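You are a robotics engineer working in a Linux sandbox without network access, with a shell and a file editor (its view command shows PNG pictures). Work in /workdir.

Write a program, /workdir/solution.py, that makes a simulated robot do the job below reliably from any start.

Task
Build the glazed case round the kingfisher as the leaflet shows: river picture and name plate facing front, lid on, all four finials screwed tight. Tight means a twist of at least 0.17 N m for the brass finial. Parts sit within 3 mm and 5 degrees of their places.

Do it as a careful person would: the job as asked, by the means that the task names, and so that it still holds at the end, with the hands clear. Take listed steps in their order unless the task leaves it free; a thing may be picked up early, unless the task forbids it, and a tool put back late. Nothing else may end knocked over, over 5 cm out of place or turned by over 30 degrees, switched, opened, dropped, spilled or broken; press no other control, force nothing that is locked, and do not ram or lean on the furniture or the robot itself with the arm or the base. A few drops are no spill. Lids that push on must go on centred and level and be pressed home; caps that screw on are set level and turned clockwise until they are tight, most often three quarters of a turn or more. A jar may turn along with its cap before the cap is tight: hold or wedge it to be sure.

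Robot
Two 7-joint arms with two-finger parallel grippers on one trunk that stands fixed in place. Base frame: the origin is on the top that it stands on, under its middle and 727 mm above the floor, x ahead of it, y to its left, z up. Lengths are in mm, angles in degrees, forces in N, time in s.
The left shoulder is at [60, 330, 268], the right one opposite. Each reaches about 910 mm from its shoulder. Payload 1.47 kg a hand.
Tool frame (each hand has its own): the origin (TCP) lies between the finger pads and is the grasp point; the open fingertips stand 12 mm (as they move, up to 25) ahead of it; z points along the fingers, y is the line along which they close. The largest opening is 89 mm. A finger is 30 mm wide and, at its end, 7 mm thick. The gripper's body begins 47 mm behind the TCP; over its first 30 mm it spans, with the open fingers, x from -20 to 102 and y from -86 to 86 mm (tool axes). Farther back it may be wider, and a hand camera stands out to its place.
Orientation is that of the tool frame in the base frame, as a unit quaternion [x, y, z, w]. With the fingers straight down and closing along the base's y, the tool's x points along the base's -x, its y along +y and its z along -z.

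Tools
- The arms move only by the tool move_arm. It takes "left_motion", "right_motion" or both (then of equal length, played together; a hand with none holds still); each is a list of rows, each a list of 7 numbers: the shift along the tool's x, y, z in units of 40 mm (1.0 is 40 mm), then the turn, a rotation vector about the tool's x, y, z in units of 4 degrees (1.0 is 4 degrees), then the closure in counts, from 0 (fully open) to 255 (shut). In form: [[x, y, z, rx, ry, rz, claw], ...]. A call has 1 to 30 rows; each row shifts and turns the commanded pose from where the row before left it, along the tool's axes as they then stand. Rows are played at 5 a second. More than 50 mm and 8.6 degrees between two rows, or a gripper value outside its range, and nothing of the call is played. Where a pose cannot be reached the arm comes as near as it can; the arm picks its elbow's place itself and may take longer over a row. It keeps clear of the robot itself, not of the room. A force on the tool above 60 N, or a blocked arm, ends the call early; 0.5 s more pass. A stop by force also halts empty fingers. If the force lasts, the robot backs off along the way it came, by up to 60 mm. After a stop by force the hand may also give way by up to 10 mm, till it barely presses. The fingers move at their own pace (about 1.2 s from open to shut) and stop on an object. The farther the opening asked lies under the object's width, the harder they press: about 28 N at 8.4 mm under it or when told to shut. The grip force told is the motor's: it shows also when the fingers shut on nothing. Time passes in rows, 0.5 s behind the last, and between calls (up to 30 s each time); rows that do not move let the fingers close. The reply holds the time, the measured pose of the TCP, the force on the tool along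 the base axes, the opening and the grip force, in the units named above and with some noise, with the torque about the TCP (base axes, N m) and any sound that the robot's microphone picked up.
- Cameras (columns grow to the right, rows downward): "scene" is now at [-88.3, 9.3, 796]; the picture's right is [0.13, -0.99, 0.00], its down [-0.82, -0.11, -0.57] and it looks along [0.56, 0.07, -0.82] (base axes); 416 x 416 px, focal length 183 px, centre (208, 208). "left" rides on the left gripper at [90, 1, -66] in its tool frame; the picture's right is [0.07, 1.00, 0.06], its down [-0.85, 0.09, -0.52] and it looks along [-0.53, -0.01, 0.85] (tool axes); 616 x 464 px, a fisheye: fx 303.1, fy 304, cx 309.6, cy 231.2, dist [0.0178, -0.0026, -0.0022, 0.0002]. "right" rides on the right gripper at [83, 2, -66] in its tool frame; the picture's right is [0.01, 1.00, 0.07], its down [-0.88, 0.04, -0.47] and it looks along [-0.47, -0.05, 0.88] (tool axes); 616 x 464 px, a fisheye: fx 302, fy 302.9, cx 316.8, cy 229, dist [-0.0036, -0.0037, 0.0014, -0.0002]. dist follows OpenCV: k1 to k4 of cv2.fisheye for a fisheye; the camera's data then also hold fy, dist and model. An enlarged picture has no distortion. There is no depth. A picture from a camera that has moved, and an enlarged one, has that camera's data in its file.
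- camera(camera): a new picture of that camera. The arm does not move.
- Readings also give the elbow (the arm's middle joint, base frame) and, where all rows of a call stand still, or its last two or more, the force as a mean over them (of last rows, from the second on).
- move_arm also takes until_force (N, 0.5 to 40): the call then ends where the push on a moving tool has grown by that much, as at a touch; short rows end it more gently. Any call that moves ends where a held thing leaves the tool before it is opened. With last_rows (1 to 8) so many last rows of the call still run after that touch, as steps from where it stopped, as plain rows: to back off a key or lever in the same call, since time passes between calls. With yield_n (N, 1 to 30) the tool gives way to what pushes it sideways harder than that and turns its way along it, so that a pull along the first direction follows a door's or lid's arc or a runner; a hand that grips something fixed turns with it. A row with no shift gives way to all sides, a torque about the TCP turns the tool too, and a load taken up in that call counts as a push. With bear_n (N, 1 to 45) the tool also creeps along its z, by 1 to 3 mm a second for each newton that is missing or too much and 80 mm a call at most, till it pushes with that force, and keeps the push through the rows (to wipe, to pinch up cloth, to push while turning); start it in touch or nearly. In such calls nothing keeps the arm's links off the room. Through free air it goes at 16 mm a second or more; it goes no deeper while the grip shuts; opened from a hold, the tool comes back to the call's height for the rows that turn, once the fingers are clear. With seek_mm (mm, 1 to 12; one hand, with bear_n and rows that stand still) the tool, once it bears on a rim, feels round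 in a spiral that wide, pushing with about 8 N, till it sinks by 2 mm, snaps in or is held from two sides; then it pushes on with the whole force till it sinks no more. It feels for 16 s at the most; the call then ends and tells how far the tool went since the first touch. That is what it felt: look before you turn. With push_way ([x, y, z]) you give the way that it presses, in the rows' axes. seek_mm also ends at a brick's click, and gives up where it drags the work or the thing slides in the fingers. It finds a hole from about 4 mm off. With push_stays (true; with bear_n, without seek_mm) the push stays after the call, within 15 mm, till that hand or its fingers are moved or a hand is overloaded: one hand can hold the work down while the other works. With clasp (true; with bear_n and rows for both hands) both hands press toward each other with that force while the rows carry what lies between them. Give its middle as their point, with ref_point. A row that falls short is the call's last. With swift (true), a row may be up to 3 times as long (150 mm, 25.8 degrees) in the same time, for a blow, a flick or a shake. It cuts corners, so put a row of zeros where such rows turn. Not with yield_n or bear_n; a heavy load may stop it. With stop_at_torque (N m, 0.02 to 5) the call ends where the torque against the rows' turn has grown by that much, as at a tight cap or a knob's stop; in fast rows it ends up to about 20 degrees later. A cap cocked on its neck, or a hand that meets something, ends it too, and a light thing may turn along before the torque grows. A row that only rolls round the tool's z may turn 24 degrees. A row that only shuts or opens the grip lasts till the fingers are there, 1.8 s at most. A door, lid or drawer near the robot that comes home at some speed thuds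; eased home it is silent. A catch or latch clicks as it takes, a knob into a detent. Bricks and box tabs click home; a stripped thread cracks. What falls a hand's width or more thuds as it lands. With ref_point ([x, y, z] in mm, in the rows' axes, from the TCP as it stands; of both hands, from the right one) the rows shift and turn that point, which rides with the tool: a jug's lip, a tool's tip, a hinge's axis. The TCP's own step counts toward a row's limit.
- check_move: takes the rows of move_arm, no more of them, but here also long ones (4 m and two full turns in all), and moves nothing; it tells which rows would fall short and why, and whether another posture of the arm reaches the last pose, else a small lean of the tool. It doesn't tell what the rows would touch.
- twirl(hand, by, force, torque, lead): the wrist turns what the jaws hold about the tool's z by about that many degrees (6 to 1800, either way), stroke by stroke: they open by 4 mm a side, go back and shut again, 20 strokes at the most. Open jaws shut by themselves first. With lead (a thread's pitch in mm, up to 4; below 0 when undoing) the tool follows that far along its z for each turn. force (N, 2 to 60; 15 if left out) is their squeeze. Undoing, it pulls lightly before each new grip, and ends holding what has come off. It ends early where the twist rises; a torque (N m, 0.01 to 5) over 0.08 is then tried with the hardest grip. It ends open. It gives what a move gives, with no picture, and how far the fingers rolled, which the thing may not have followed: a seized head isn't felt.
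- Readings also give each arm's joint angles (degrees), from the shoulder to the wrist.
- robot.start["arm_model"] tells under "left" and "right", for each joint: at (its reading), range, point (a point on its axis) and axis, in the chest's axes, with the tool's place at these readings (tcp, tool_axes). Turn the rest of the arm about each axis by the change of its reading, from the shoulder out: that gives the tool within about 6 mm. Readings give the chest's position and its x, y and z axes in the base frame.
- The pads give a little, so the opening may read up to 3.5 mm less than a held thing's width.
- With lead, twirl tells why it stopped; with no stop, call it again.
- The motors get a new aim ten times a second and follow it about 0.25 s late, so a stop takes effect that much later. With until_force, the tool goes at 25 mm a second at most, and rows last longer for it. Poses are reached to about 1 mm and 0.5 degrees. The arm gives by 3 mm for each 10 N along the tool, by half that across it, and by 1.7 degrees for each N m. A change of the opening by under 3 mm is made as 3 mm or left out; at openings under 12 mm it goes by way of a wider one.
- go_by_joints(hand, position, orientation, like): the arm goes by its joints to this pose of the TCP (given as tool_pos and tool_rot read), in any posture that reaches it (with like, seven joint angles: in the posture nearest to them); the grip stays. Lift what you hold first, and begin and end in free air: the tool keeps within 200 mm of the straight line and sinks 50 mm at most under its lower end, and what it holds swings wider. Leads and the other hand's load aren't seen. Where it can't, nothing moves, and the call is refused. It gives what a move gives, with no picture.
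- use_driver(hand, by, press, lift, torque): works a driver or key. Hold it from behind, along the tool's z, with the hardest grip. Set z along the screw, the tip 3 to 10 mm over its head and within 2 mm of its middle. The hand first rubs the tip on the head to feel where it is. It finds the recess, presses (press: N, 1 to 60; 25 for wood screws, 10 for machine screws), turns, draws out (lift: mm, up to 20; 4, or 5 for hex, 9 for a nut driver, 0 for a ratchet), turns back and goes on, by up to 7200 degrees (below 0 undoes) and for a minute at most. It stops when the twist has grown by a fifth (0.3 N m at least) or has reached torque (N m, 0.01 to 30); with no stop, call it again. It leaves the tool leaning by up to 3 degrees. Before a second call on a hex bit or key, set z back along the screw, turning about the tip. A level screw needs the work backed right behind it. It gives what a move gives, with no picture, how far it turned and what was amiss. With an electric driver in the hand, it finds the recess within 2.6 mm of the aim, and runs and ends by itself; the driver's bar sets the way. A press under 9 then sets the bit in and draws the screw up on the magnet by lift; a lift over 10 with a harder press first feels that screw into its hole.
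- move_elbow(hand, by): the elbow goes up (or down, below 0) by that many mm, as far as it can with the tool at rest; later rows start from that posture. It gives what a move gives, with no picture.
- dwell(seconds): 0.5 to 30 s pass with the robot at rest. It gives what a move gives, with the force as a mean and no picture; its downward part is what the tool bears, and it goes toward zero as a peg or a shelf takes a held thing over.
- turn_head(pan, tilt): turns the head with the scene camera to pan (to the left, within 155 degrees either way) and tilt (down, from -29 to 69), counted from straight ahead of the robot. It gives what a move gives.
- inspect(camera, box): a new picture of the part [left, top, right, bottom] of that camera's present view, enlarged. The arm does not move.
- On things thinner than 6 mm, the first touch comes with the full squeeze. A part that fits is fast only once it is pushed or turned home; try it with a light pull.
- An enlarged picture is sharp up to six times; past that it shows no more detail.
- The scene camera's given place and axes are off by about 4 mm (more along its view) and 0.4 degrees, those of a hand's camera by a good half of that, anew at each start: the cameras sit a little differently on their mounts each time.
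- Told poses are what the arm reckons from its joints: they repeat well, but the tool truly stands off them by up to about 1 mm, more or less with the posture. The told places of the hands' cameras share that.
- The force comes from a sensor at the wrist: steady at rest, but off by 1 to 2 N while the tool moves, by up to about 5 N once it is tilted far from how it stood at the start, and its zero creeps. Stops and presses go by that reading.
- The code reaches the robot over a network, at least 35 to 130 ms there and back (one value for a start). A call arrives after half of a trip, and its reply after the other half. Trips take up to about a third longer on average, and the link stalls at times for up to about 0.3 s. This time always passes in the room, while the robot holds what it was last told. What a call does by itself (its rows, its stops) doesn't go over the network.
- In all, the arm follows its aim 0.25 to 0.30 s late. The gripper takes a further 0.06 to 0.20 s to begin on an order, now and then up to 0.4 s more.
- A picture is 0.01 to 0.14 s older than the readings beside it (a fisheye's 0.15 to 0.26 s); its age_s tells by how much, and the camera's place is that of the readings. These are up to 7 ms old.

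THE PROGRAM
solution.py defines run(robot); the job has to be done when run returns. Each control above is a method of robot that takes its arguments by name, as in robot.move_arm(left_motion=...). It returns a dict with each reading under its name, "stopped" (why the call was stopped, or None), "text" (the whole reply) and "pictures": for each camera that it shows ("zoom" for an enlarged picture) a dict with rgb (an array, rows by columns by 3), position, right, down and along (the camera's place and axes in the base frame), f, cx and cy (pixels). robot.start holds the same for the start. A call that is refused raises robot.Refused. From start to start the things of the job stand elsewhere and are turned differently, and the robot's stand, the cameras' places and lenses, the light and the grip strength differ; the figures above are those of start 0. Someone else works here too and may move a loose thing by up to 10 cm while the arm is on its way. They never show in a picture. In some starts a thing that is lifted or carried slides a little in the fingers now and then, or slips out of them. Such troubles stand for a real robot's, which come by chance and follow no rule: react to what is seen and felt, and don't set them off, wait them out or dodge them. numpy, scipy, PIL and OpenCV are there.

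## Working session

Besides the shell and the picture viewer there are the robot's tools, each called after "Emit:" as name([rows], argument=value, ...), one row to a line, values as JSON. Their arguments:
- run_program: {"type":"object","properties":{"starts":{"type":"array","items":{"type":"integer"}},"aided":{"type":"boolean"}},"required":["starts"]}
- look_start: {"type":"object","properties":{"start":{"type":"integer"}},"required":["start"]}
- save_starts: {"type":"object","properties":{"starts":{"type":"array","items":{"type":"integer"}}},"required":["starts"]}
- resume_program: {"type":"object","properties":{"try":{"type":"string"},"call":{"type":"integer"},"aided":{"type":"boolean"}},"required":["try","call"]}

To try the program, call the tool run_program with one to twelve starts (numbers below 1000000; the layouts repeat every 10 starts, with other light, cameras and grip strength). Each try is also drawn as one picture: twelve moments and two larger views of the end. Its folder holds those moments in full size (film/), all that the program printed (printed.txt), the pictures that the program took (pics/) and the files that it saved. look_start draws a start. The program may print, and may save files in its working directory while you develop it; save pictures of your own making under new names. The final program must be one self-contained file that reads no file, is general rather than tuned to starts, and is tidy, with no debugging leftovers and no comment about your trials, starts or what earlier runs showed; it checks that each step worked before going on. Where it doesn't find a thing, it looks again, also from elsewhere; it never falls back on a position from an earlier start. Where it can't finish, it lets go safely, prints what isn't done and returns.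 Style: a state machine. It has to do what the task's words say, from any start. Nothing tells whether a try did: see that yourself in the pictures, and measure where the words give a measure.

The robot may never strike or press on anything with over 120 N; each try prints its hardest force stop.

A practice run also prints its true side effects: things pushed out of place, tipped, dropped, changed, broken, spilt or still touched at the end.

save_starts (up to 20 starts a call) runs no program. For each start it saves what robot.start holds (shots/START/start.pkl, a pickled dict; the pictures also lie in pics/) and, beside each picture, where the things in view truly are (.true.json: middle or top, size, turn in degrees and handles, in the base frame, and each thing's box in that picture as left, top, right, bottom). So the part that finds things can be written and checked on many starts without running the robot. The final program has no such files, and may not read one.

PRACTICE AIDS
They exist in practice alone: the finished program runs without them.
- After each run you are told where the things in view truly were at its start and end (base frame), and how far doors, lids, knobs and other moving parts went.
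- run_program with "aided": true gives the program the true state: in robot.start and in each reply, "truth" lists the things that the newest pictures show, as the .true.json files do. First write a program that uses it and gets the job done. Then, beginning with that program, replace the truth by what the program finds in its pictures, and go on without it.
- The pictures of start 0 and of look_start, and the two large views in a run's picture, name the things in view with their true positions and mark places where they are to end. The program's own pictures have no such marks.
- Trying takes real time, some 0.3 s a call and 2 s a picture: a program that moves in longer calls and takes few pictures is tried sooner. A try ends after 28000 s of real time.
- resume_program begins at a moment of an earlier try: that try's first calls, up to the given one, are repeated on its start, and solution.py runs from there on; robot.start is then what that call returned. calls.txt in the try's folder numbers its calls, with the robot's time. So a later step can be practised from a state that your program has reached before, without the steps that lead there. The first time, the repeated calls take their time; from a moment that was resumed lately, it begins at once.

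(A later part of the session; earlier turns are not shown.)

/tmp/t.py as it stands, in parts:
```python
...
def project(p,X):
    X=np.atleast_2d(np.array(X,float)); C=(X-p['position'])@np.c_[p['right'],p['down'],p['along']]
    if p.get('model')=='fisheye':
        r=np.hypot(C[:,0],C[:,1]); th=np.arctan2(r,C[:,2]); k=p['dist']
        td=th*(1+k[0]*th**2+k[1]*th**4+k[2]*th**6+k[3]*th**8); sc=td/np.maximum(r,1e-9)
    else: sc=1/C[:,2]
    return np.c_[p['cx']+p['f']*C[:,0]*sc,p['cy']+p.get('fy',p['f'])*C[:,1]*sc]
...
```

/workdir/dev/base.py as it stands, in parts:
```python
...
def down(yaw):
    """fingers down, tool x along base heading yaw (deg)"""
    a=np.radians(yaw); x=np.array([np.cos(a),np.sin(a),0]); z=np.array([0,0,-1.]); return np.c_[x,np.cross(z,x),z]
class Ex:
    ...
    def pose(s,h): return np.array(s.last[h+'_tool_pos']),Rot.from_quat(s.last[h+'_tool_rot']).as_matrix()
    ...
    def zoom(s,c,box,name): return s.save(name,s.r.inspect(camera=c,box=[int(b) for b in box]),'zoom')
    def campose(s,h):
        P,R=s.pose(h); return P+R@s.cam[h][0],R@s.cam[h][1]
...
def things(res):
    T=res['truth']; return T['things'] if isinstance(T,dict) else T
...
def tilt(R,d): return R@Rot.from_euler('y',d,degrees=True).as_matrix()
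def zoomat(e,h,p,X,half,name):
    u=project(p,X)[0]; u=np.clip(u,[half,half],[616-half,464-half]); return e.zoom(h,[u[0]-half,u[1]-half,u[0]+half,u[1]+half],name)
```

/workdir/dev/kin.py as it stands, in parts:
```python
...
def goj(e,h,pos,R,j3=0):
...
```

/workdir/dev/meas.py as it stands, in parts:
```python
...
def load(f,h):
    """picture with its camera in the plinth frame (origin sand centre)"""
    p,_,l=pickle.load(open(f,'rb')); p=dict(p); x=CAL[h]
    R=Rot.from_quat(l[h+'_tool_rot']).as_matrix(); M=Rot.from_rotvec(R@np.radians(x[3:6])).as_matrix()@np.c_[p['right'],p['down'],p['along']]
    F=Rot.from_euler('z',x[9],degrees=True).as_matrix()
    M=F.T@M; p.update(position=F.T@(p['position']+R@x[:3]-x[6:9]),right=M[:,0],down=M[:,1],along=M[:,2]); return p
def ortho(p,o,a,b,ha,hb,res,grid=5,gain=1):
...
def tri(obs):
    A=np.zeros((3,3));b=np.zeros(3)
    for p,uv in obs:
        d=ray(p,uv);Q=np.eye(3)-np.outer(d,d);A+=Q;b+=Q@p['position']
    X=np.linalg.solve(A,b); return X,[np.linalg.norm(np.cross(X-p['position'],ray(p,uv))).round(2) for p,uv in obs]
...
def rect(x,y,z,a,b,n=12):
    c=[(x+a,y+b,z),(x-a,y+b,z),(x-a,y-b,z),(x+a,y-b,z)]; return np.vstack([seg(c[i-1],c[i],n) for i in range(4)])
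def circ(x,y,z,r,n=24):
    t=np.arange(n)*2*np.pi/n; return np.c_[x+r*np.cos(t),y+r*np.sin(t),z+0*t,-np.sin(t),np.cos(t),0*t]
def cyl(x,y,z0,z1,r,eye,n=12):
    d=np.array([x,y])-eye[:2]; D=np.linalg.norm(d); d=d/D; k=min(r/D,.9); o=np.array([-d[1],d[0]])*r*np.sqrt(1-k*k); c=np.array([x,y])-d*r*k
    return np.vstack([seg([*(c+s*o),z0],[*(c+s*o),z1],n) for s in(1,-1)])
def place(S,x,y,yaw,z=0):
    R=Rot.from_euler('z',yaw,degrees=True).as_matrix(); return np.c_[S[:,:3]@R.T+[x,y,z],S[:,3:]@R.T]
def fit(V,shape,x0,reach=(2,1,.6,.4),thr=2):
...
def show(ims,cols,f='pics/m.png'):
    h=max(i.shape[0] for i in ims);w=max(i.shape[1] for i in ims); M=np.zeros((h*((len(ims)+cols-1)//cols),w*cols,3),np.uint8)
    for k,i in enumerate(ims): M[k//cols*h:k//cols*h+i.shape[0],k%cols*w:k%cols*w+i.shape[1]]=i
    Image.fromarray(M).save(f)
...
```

View /workdir/pics/m.png

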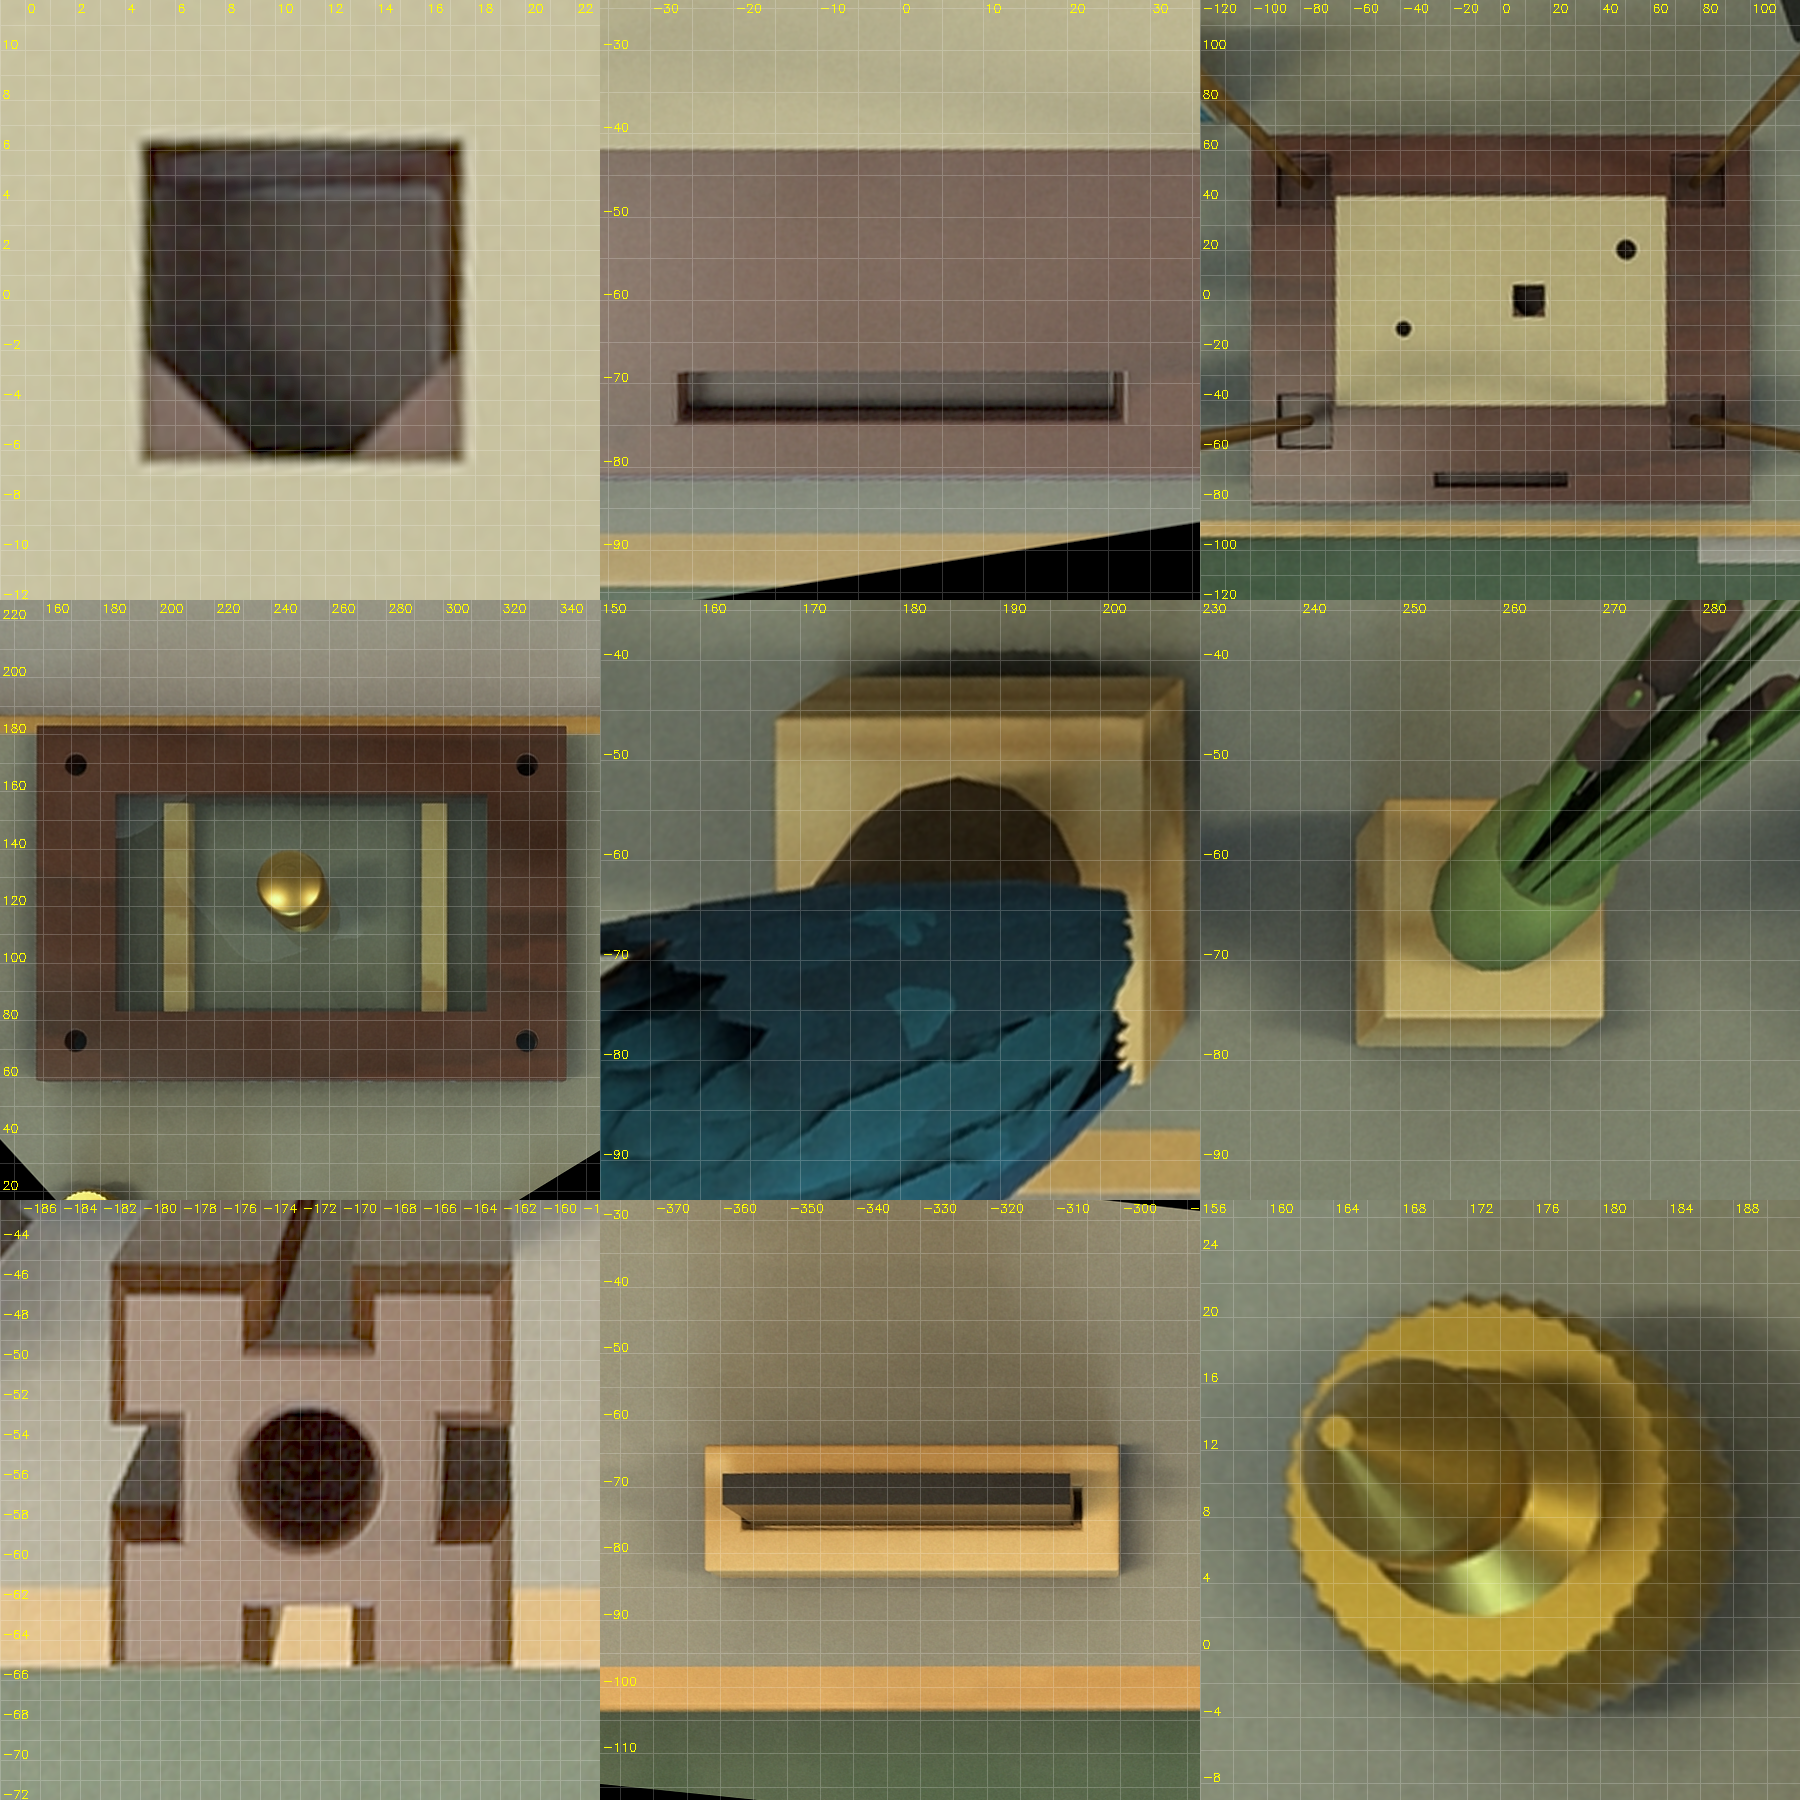

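```bash
cd /workdir; cat > dev/m2.py <<'E'
from meas import *
S=.928
L=lambda n:load(f'runs/007_start7/{n}.pkl','left'); Rr=lambda n:load(f'runs/007_start7/{n}.pkl','right')
V=[load(f'runs/006_start7/czleft{k}.pkl','left') for k in range(8)]+[load(f'runs/006_start7/czright{k}.pkl','right') for k in range(8)]
def pr(n,x): print(n,x,'design',x/S)
pr('slot',fit(V,lambda x,e:rect(*x),[0,-71.7,-.5,26.5,3],reach=(1,.5)))
K=[L(f'aking{k}') for k in range(5)];Re=[L(f'areed{k}') for k in range(5)];Pe=[L(f'apeb{k}') for k in range(5)];F=[L(f'afin{k}') for k in range(5)]
def box(x,e): return place(rect(0,0,x[2],x[3],x[4]),x[0],x[1],x[5])
pr('king holder',fit(K+F,box,[184.5,-64,-19,18.3,18.3,0],reach=(3,2,1,.5)))
pr('reed holder',fit(Re+K+Pe,box,[259.5,-65,-21,11,11,0],reach=(3,2,1,.5)))
pr('peb holder',fit(Re+Pe,box,[324.5,-65,-22,10,10,0],reach=(3,2,1,.5)))
def dot(V,X):
    obs=[]
    for p in V:
        u=project(p,X)[0].round().astype(int)
        if u.min()<20 or u.max()>595: continue
        g=p['rgb'].astype(float).sum(2); d=gaussian_filter(g,1)/gaussian_filter(g,3); w=d[u[1]-18:u[1]+19,u[0]-18:u[0]+19]; j=np.unravel_index(w.argmin(),w.shape)
        obs.append((p,(u[0]-18+j[1],u[1]-18+j[0])))
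    r=tri(obs); print(r[1]); return r[0]
pr('peb dot',dot(Pe,[325,-64,-2])); pr('king dot',dot(K,[172,-64,84]))
pr('beak',tri([(K[0],(355/.75,224/.75)),(K[3],((1072-924)/.75,319/.75)),(K[4],((1625-1386)/.75,144/.75)),(K[2],((698-462)/.75,360/.75))])[0])
pr('sleeve',fit(Re,lambda x,e:cyl(x[0],x[1],-19,-2,x[2],e),[259.5,-65,6]))
pr('sleeve top',fit(Re,lambda x,e:circ(*x),[259.5,-65,0,5.7]))
pr('fin top disc',fit(F,lambda x,e:circ(*x,48),[172.5,9.5,-26,11.3],reach=(1,.6)))
pr('fin tip',fit(F,lambda x,e:circ(*x),[172.6,9.5,-9,1],reach=(.8,.5)))
Ld=[L(f'blid{k}') for k in range(3)];Kn=[L(f'bknob{k}') for k in range(3)]
pr('lid',fit(Ld,box,[250.5,121,-21,92.6,62,0]))
pr('lid win',fit(Ld+Kn,box,[250.5,121,-21,65,38,0]))
pr('lid holes',fit(Ld,lambda x,e:place(np.vstack([circ(a*x[3],b*x[4],x[2],x[6]) for a in(1,-1) for b in(1,-1)]),x[0],x[1],x[5]),[250.5,121,-21,78.9,48.2,0,3.8],reach=(1.5,1,.6)))
pr('knob',fit(Kn,lambda x,e:circ(*x,48),[250.5,121,-1,10.3],reach=(1.5,1,.6)))
Pl=[Rr(f'dplate{k}') for k in range(3)];N=[Rr(f'dnar{k}') for k in range(3)];Pa=[Rr(f'cpane{k}') for k in range(3)];Pi=[Rr(f'cpil{k}') for k in range(3)]
pr('plate',fit(Pl,box,[-333.5,-70.4,-4,26,2.3,0],reach=(1.2,.8,.5)))
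pr('plate holder',fit(Pl,box,[-333.5,-72,-23,33,10,0],reach=(2,1,.5)))
pr('bore',fit(Pi,lambda x,e:circ(*x),[-171.5,-56,90,3.6],reach=(1,.5)))
show([ortho(N[0],(-339,10,30),X,Z,75,75,.25),ortho(N[0],(-339,45,89),X,Y,75,75,.25),ortho(N[2],(-339,45,89),X,Y,75,75,.25),
ortho(N[0],(-339,45,-17),X,Y,75,75,.25),ortho(N[1],(-339,45,-17),X,Y,75,75,.25),ortho(Pa[0],(-205,100,89),X,Y,105,105,.35)],3)
E
rm pics/m.png; python3 dev/m2.py
```

```text
  n 738 of 768 med 0.099
slot [  0.04 -71.57  -0.7   26.78   3.09] design [  0.04 -77.13  -0.75  28.86   3.33]
  n 235 of 480 med 0.081
king holder [185.63 -64.33 -18.96  18.5   18.51   0.19] design [200.03 -69.33 -20.44  19.93  19.94   0.21]
  n 346 of 720 med 0.058
reed holder [260.09 -64.53 -22.38  11.28  11.01  -0.08] design [280.27 -69.54 -24.12  12.15  11.87  -0.08]
  n 193 of 480 med 0.156
peb holder [324.47 -65.16 -23.59  12.6   13.13  -0.92] design [349.65 -70.21 -25.42  13.58  14.15  -0.99]
[np.float64(0.13), np.float64(0.26), np.float64(0.13), np.float64(0.19), np.float64(0.29)]
peb dot [324.66 -64.47  -1.7 ] design [349.85 -69.48  -1.83]
[np.float64(0.28), np.float64(0.25), np.float64(0.27), np.float64(0.52), np.float64(0.42)]
king dot [170.88 -64.27  84.33] design [184.13 -69.25  90.88]
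beak [135.69 -64.22  67.6 ] design [146.22 -69.2   72.84]
  n 123 of 120 med 0.039
sleeve [259.91 -64.61   6.89] design [280.08 -69.63   7.42]
  n 81 of 120 med 0.131
sleeve top [259.78 -64.6    0.57   5.86] design [279.94 -69.61   0.61   6.32]
  n 188 of 240 med 0.146
fin top disc [174.01   8.85 -23.55  11.22] design [187.51   9.53 -25.37  12.09]
  n 85 of 120 med 0.09
fin tip [172.91   9.26  -8.35   0.41] design [186.32   9.98  -9.     0.45]
  n 126 of 144 med 0.064
lid [250.13 121.14 -22.01  93.06  62.53  -0.01] design [269.54 130.54 -23.72 100.28  67.38  -0.01]
  n 204 of 288 med 0.074
lid win [250.08 121.13 -20.79  65.06  38.04  -0.04] design [269.48 130.53 -22.4   70.11  40.99  -0.04]
  n 287 of 288 med 0.146
lid holes [250.04 121.06 -21.59  79.07  48.52  -0.04   3.74] design [269.44 130.46 -23.27  85.2   52.28  -0.05   4.03]
  n 130 of 144 med 0.149
knob [250.16 120.99   1.08  10.24] design [269.57 130.37   1.16  11.03]
  n 134 of 144 med 0.037
plate [-333.48  -70.28   -3.69   26.12    2.36   -0.02] design [-359.35  -75.73   -3.97   28.15    2.54   -0.02]
  n 90 of 144 med 0.025
plate holder [-333.63  -70.62  -23.62   33.3    10.03    0.02] design [-359.52  -76.1   -25.45   35.88   10.81    0.02]
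  n 74 of 72 med 0.096
bore [-171.48  -55.57   92.06    3.58] design [-184.78  -59.88   99.2     3.86]
```

View /workdir/pics/m.png

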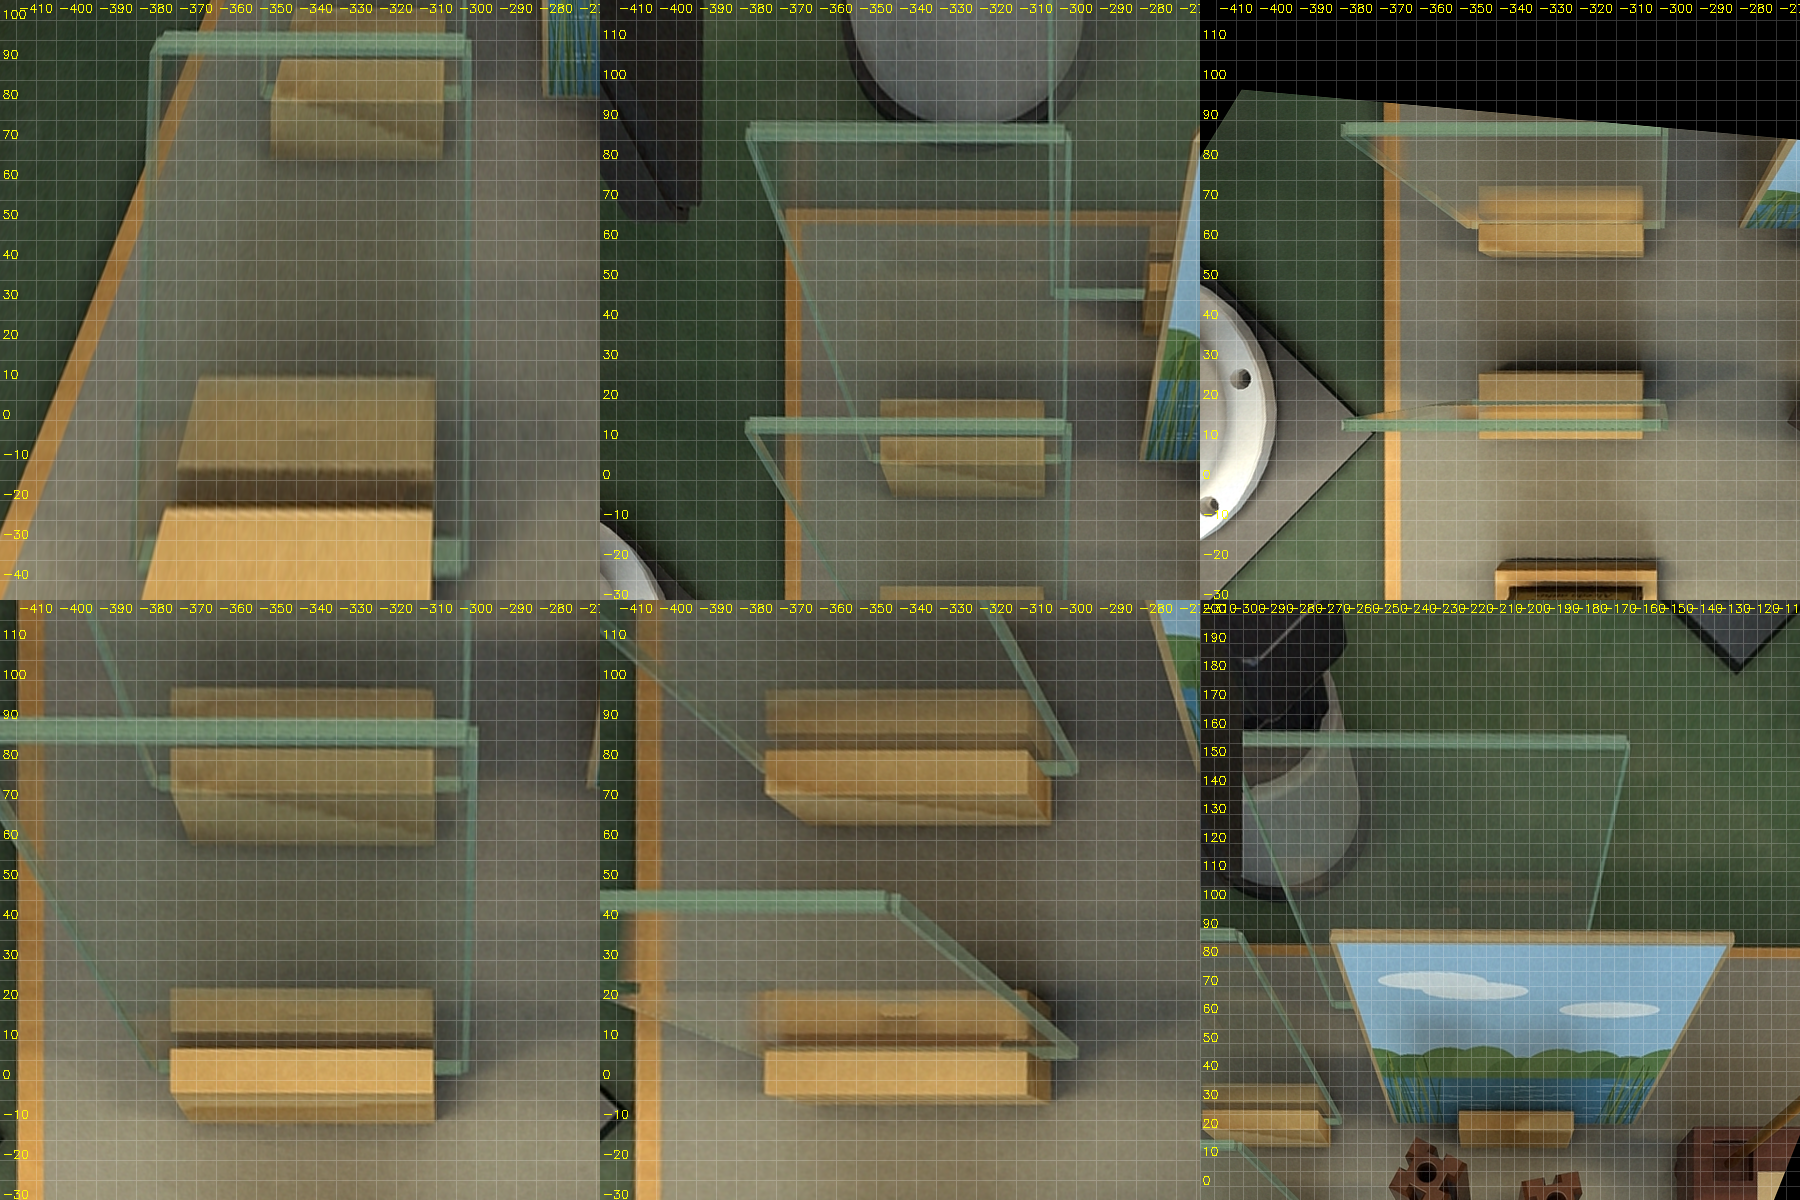

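```bash
cd /workdir; cat > dev/arm.py <<'E'
np.set_printoptions(precision=2,suppress=True,linewidth=170)
S=.928
OR={'left':np.array([439.66,34.66,39.0]),'right':np.array([439.05,34.05,39.4])}; YAW=44.2
F=Rot.from_euler('z',YAW,degrees=True).as_matrix(); UP=np.array([0,0,1.])
SKIP=('time:','left_','right_','chest','head','left joints','right joints')
class A:
    def __init__(s,e,h):
        s.e=e;s.h=h;s.cp,s.cR=e.pose(h);s.w=e.last[h+'_width'] if e.last[h+'_finger_force']<5 else 0
    def W(s,*p): return OR[s.h]+S*F@np.array(p,float)
    def rep(s,tag):
        l=s.e.last;P,R=s.e.pose(s.h);h=s.h
        print(tag,'t',l['time'],'P',F.T@(P-OR[h]),'err',F.T@(P-s.cp),'F',F.T@l[h+'_ft_force'],'M',F.T@l[h+'_moment'],'w',l[h+'_width'],l[h+'_finger_force'],'|',' / '.join(x for x in l['text'].split('\n') if not x.startswith(SKIP)))
    def swing(s,pos,R):
        if goj(s.e,s.h,pos,R): s.cp,s.cR=np.array(pos,float),R
    def play(s,rows,tag='',**kw):
        s.e.last=s.e.r.move_arm(**{s.h+'_motion':[[float(v) for v in r]+[float(np.clip(255*(1-s.w/88.9),0,255))] for r in rows]},**kw)
        s.rep(tag)
        if s.e.last['stopped'] or 'bear_n' in kw or 'yield_n' in kw: s.cp,s.cR=s.e.pose(s.h)
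    def line(s,pos,R=None,step=30,tag='line',still=0,**kw):
        R=s.cR if R is None else R; rv=Rot.from_matrix(s.cR.T@R).as_rotvec(); d=pos-s.cp
        n=int(min(30-still,max(1,np.ceil(np.linalg.norm(d)/step),np.ceil(np.degrees(np.linalg.norm(rv))/7))))
        rows=[np.r_[(s.cR@Rot.from_rotvec(rv*i/n).as_matrix()).T@d/n/40,np.degrees(rv)/n/4] for i in range(n)]+[np.zeros(6)]*still
        s.cp,s.cR=np.array(pos,float),R; s.play(rows,tag,**kw)
    def grip(s,w): s.w=w; s.play([np.zeros(6)],'grip%g'%w)
    def hold(s,n=3,tag='hold',**kw): s.play([np.zeros(6)]*n,tag,**kw)
    def z(s,name,box=(200,190,420,410)): s.e.zoom(s.h,box,name)
    def at(s,X,half,name):
        p=dict(s.e.r.start['pictures'][s.h]); C,M=s.e.campose(s.h); p.update(position=C,right=M[:,0],down=M[:,1],along=M[:,2]); zoomat(s.e,s.h,p,X,half,name)
def truth(e,*names):
    for t in things(e.r.camera(camera='scene')):
        if any(n in t['name'] for n in names): print('   TRUE',t['name'],F.T@(t['centre']-OR['left']),t['yaw']-YAW,t['tilt'],np.array(t['foot_top_z'])-39.2)
E
cat > dev/e5.py <<'E'
def run(robot):
    e=Ex(robot); L=A(e,'left'); R=A(e,'right')
    L.swing(np.array([350,450,400.]),down(20))
    def job(a,name,src,dst,Rs,Rd,width,tip,depth,show=True):
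        print('=====',name)
        ps=a.W(*src)-Rs[:,2]*tip; pd=a.W(*dst)-Rd[:,2]*tip
        a.swing(np.r_[ps[:2],260],Rs); a.grip(width+14)
        a.line(ps+UP*20); a.line(ps,step=8,until_force=8); a.z(name+'0'); a.grip(0); a.hold(); a.z(name+'1')
        a.line(ps+UP*15,step=3); a.hold(); a.line(np.r_[ps[:2],290]); a.z(name+'2'); truth(e,name)
        if show:
            a.swing(np.array([480,130,300.]),Rd); R.at(a.cp+Rd[:,2]*25,52,name+'3')
        a.swing(np.r_[pd[:2],290],Rd)
        a.line(pd+UP*(depth+4),step=12,until_force=8); a.hold(); a.z(name+'4')
        a.line(pd-UP*2,step=1,until_force=4); a.hold()
        if e.pose(a.h)[0][2]>pd[2]+2:
            a.hold(5,'seek',bear_n=8,seek_mm=3)
        a.hold(5,'bear',bear_n=10); a.z(name+'5')
        a.grip(width+12); a.line(np.r_[pd[:2],260]); truth(e,name,'plinth')
    job(R,'plate',(-359.4-12,-75.8,-17),(12,-77.1,7.5),down(YAW+180),down(YAW),5,25,8,False)
    R.swing(np.array([420,-190,300.]),tilt(down(-95),-55))
    job(L,'pebble',(350,-69.5,-13),(-42,-12,11),tilt(down(YAW-34),-12),tilt(down(YAW-70),-12),33,16,8)
    job(L,'reed',(280,-69.6,-8),(54,22,16),tilt(down(YAW-30),-22),tilt(down(YAW+80),-22),13,16,8)
    job(L,'kingfisher',(197,-69.3,28),(9,0,48.4),down(YAW),down(YAW),31,25,10)
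E
cat dev/base.py dev/kin.py dev/arm.py dev/e5.py > solution.py; python3 - <<'E'
exec(open('/workdir/solution.py').read())
print(tilt(down(0),-20))
E
```

```text
[[ 0.94  0.   -0.34]
 [ 0.   -1.    0.  ]
 [-0.34  0.   -0.94]]
```

```bash
cd /workdir; sed -i "s/tilt(down(YAW-34),-12),tilt(down(YAW-70),-12)/tilt(down(YAW-50),14),tilt(down(YAW-90),14)/; s/tilt(down(YAW-30),-22),tilt(down(YAW+80),-22)/tilt(down(YAW-80),22),tilt(down(YAW),22)/" dev/e5.py; cat dev/base.py dev/kin.py dev/arm.py dev/e5.py > solution.py
```

```text
(no output)
```

Emit:
run_program(starts=[7], aided=true)

```text
start 7: the program ran to its end; ended at 209 s after 107 calls; force stops 0; side effects: none; picture: runs/008_start7/film.png
truly, at the start (base frame, mm): case plinth middle [445.0, 30.0, 90.0], turned 44.0 degrees; grooved pillar middle [356.0, -125.0, 67.0], turned -136.0 degrees; grooved pillar middle [331.0, -162.0, 67.0], turned 99.0 degrees; grooved pillar middle [310.0, -99.0, 67.0], turned -125.0 degrees; grooved pillar middle [271.0, -124.0, 67.0], turned 16.0 degrees; painted backdrop middle [240.0, -39.0, 68.0], turned 44.0 degrees; narrow pane middle [138.0, -140.0, 68.0], turned 44.0 degrees; narrow pane middle [189.0, -193.0, 68.0], turned 44.0 degrees; wide pane middle [165.0, -16.0, 68.0], turned 44.0 degrees; kingfisher middle [608.0, 108.0, 65.0], turned 44.0 degrees; reed tuft middle [671.0, 170.0, 55.0], turned 32.0 degrees; river pebble middle [718.0, 215.0, 23.0], turned 31.0 degrees; kingfisher name plate middle [250.0, -248.0, 22.0], turned -136.0 degrees; case lid middle [535.0, 296.0, 26.0], turned 44.0 degrees; brass finial middle [559.0, 162.0, 17.0], turned 159.0 degrees; brass finial middle [602.0, 188.0, 17.0], turned -10.0 degrees
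truly, at the end (base frame, mm): case plinth middle [447.0, 30.0, 90.0], turned 43.0 degrees; grooved pillar middle [356.0, -125.0, 67.0], turned -136.0 degrees; grooved pillar middle [331.0, -162.0, 67.0], turned 99.0 degrees; grooved pillar middle [310.0, -99.0, 67.0], turned -125.0 degrees; grooved pillar middle [271.0, -124.0, 67.0], turned 16.0 degrees; painted backdrop middle [240.0, -38.0, 68.0], turned 44.0 degrees; narrow pane middle [137.0, -139.0, 68.0], turned 44.0 degrees; narrow pane middle [189.0, -192.0, 68.0], turned 44.0 degrees; wide pane middle [165.0, -15.0, 68.0], turned 44.0 degrees; kingfisher middle [440.0, 34.0, 84.0], turned 45.0 degrees; reed tuft middle [464.0, 85.0, 77.0], turned 112.0 degrees; river pebble middle [422.0, 1.0, 45.0], turned -7.0 degrees; kingfisher name plate middle [490.0, -17.0, 44.0], turned 43.0 degrees; case lid middle [535.0, 296.0, 26.0], turned 44.0 degrees; brass finial middle [559.0, 163.0, 17.0], turned 159.0 degrees; brass finial middle [602.0, 188.0, 17.0], turned -10.0 degrees
2.9 P [183.13 -64.62 220.9 ] err [ 0.31 -0.31 -0.1 ] F [-0.85  0.27  0.  ] M [-0.04 -0.13 -0.01] w 45.6 0.1 | 
line t 174.8 P [183.05 -64.13  70.  ] err [ 0.23  0.18 -0.98] F [-0.5   0.49 -0.2 ] M [-0.1  -0.07  0.01] w 45.6 0.0 | 
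line t 176.3 P [182.69 -63.92  50.5 ] err [-0.12  0.39 -0.48] F [-0.64  0.34 -0.3 ] M [-0.05 -0.08  0.  ] w 45.6 0.0 | 
grip0 t 178.1 P [182.62 -63.85  50.9 ] err [-0.19  0.46 -0.08] F [-0.57  0.56  0.1 ] M [-0.03 -0.08 -0.01] w 30.0 28.0 | 
hold t 179.3 P [182.62 -63.85  50.9 ] err [-0.19  0.46 -0.08] F [-0.57  0.56  0.1 ] M [-0.03 -0.07  0.  ] w 30.0 28.2 | 
line t 181.3 P [183.27 -64.48  65.4 ] err [ 0.45 -0.17 -0.58] F [-0.92  0.34 -0.8 ] M [-0.07 -0.14 -0.01] w 30.0 27.6 | 
hold t 182.5 P [183.19 -64.27  65.6 ] err [ 0.38  0.04 -0.38] F [-0.78  0.2  -0.5 ] M [-0.05 -0.11  0.  ] w 30.0 27.6 | 
line t 184.5 P [182.49 -64.7  250.4 ] err [-0.32 -0.39 -0.6 ] F [-0.77 -0.36 -1.4 ] M [ 0.05 -0.11  0.  ] w 30.0 27.6 | 
   TRUE kingfisher [172.53 -65.48 226.  ] 0.7999999999999972 0 [167.8 283.8]
   TRUE kingfisher name plate [  0.07 -72.13   5.  ] -1.2000000000000028 0 [-8.2 18.8]
goj left [480. 130. 300.] True [ 25.  -3.   0. 108.   0.  75.  70.] [ 22.  -3.   4. 108.   0.  75.  70.] err [-0.1 -0.4 -0.2] [-0.11 -0.04  0.04] dt 2.1 None
goj left [446.  40. 290.] True [ 37.   1.   0. 106.   0.  73.  81.] [ 27.   1.  10. 106.  -0.  73.  81.] err [ 0.3  0.2 -0.4] [-0.11 -0.04  0.04] dt 2.2 None
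line t 196.9 P [ 8.54 -0.16 83.9 ] err [ 0.19 -0.16 -0.02] F [-0.57  0.42 -1.  ] M [-0.06 -0.08  0.  ] w 30.0 28.2 | 
hold t 198.2 P [ 8.61 -0.09 83.9 ] err [ 0.26 -0.09 -0.02] F [-0.43  0.42 -1.  ] M [-0.07 -0.06  0.  ] w 30.0 28.0 | 
line t 202.3 P [ 8.54 -0.16 69.8 ] err [ 0.19 -0.16  1.88] F [-0.36  0.63  2.3 ] M [ 0.01 -0.06 -0.01] w 30.0 28.4 | 
hold t 203.6 P [ 8.61 -0.09 69.8 ] err [ 0.26 -0.09  1.88] F [-0.36  0.35  2.6 ] M [-0.01 -0.07 -0.01] w 30.0 27.5 | 
bear t 205.2 P [ 9.76 -0.78 69.5 ] err [ 1.4  -0.78  1.58] F [0.38 2.83 9.3 ] M [ 0.04 -0.13 -0.02] w 30.0 27.4 | 
grip43 t 207.2 P [ 9.82 -0.43 69.4 ] err [ 0.07  0.35 -0.1 ] F [-1.21  0.62 -0.4 ] M [-0.11 -0.16  0.  ] w 42.7 0.1 | 
line t 209.1 P [  8.25   0.82 215.6 ] err [-0.1   0.82 -5.4 ] F [-1.06  0.06 -0.7 ] M [-0.02 -0.15 -0.01] w 42.7 0.1 | 
   TRUE case plinth [ 2.01 -8.46 51.  ] -1.2000000000000028 0 [-35.2 136.8]
   TRUE kingfisher [-0.22 -0.71 45.  ] 0.7999999999999972 0 [-13.2 102.8]
   TRUE kingfisher name plate [  0.07 -72.13   5.  ] -1.2000000000000028 0 [-8.2 18.8]
```

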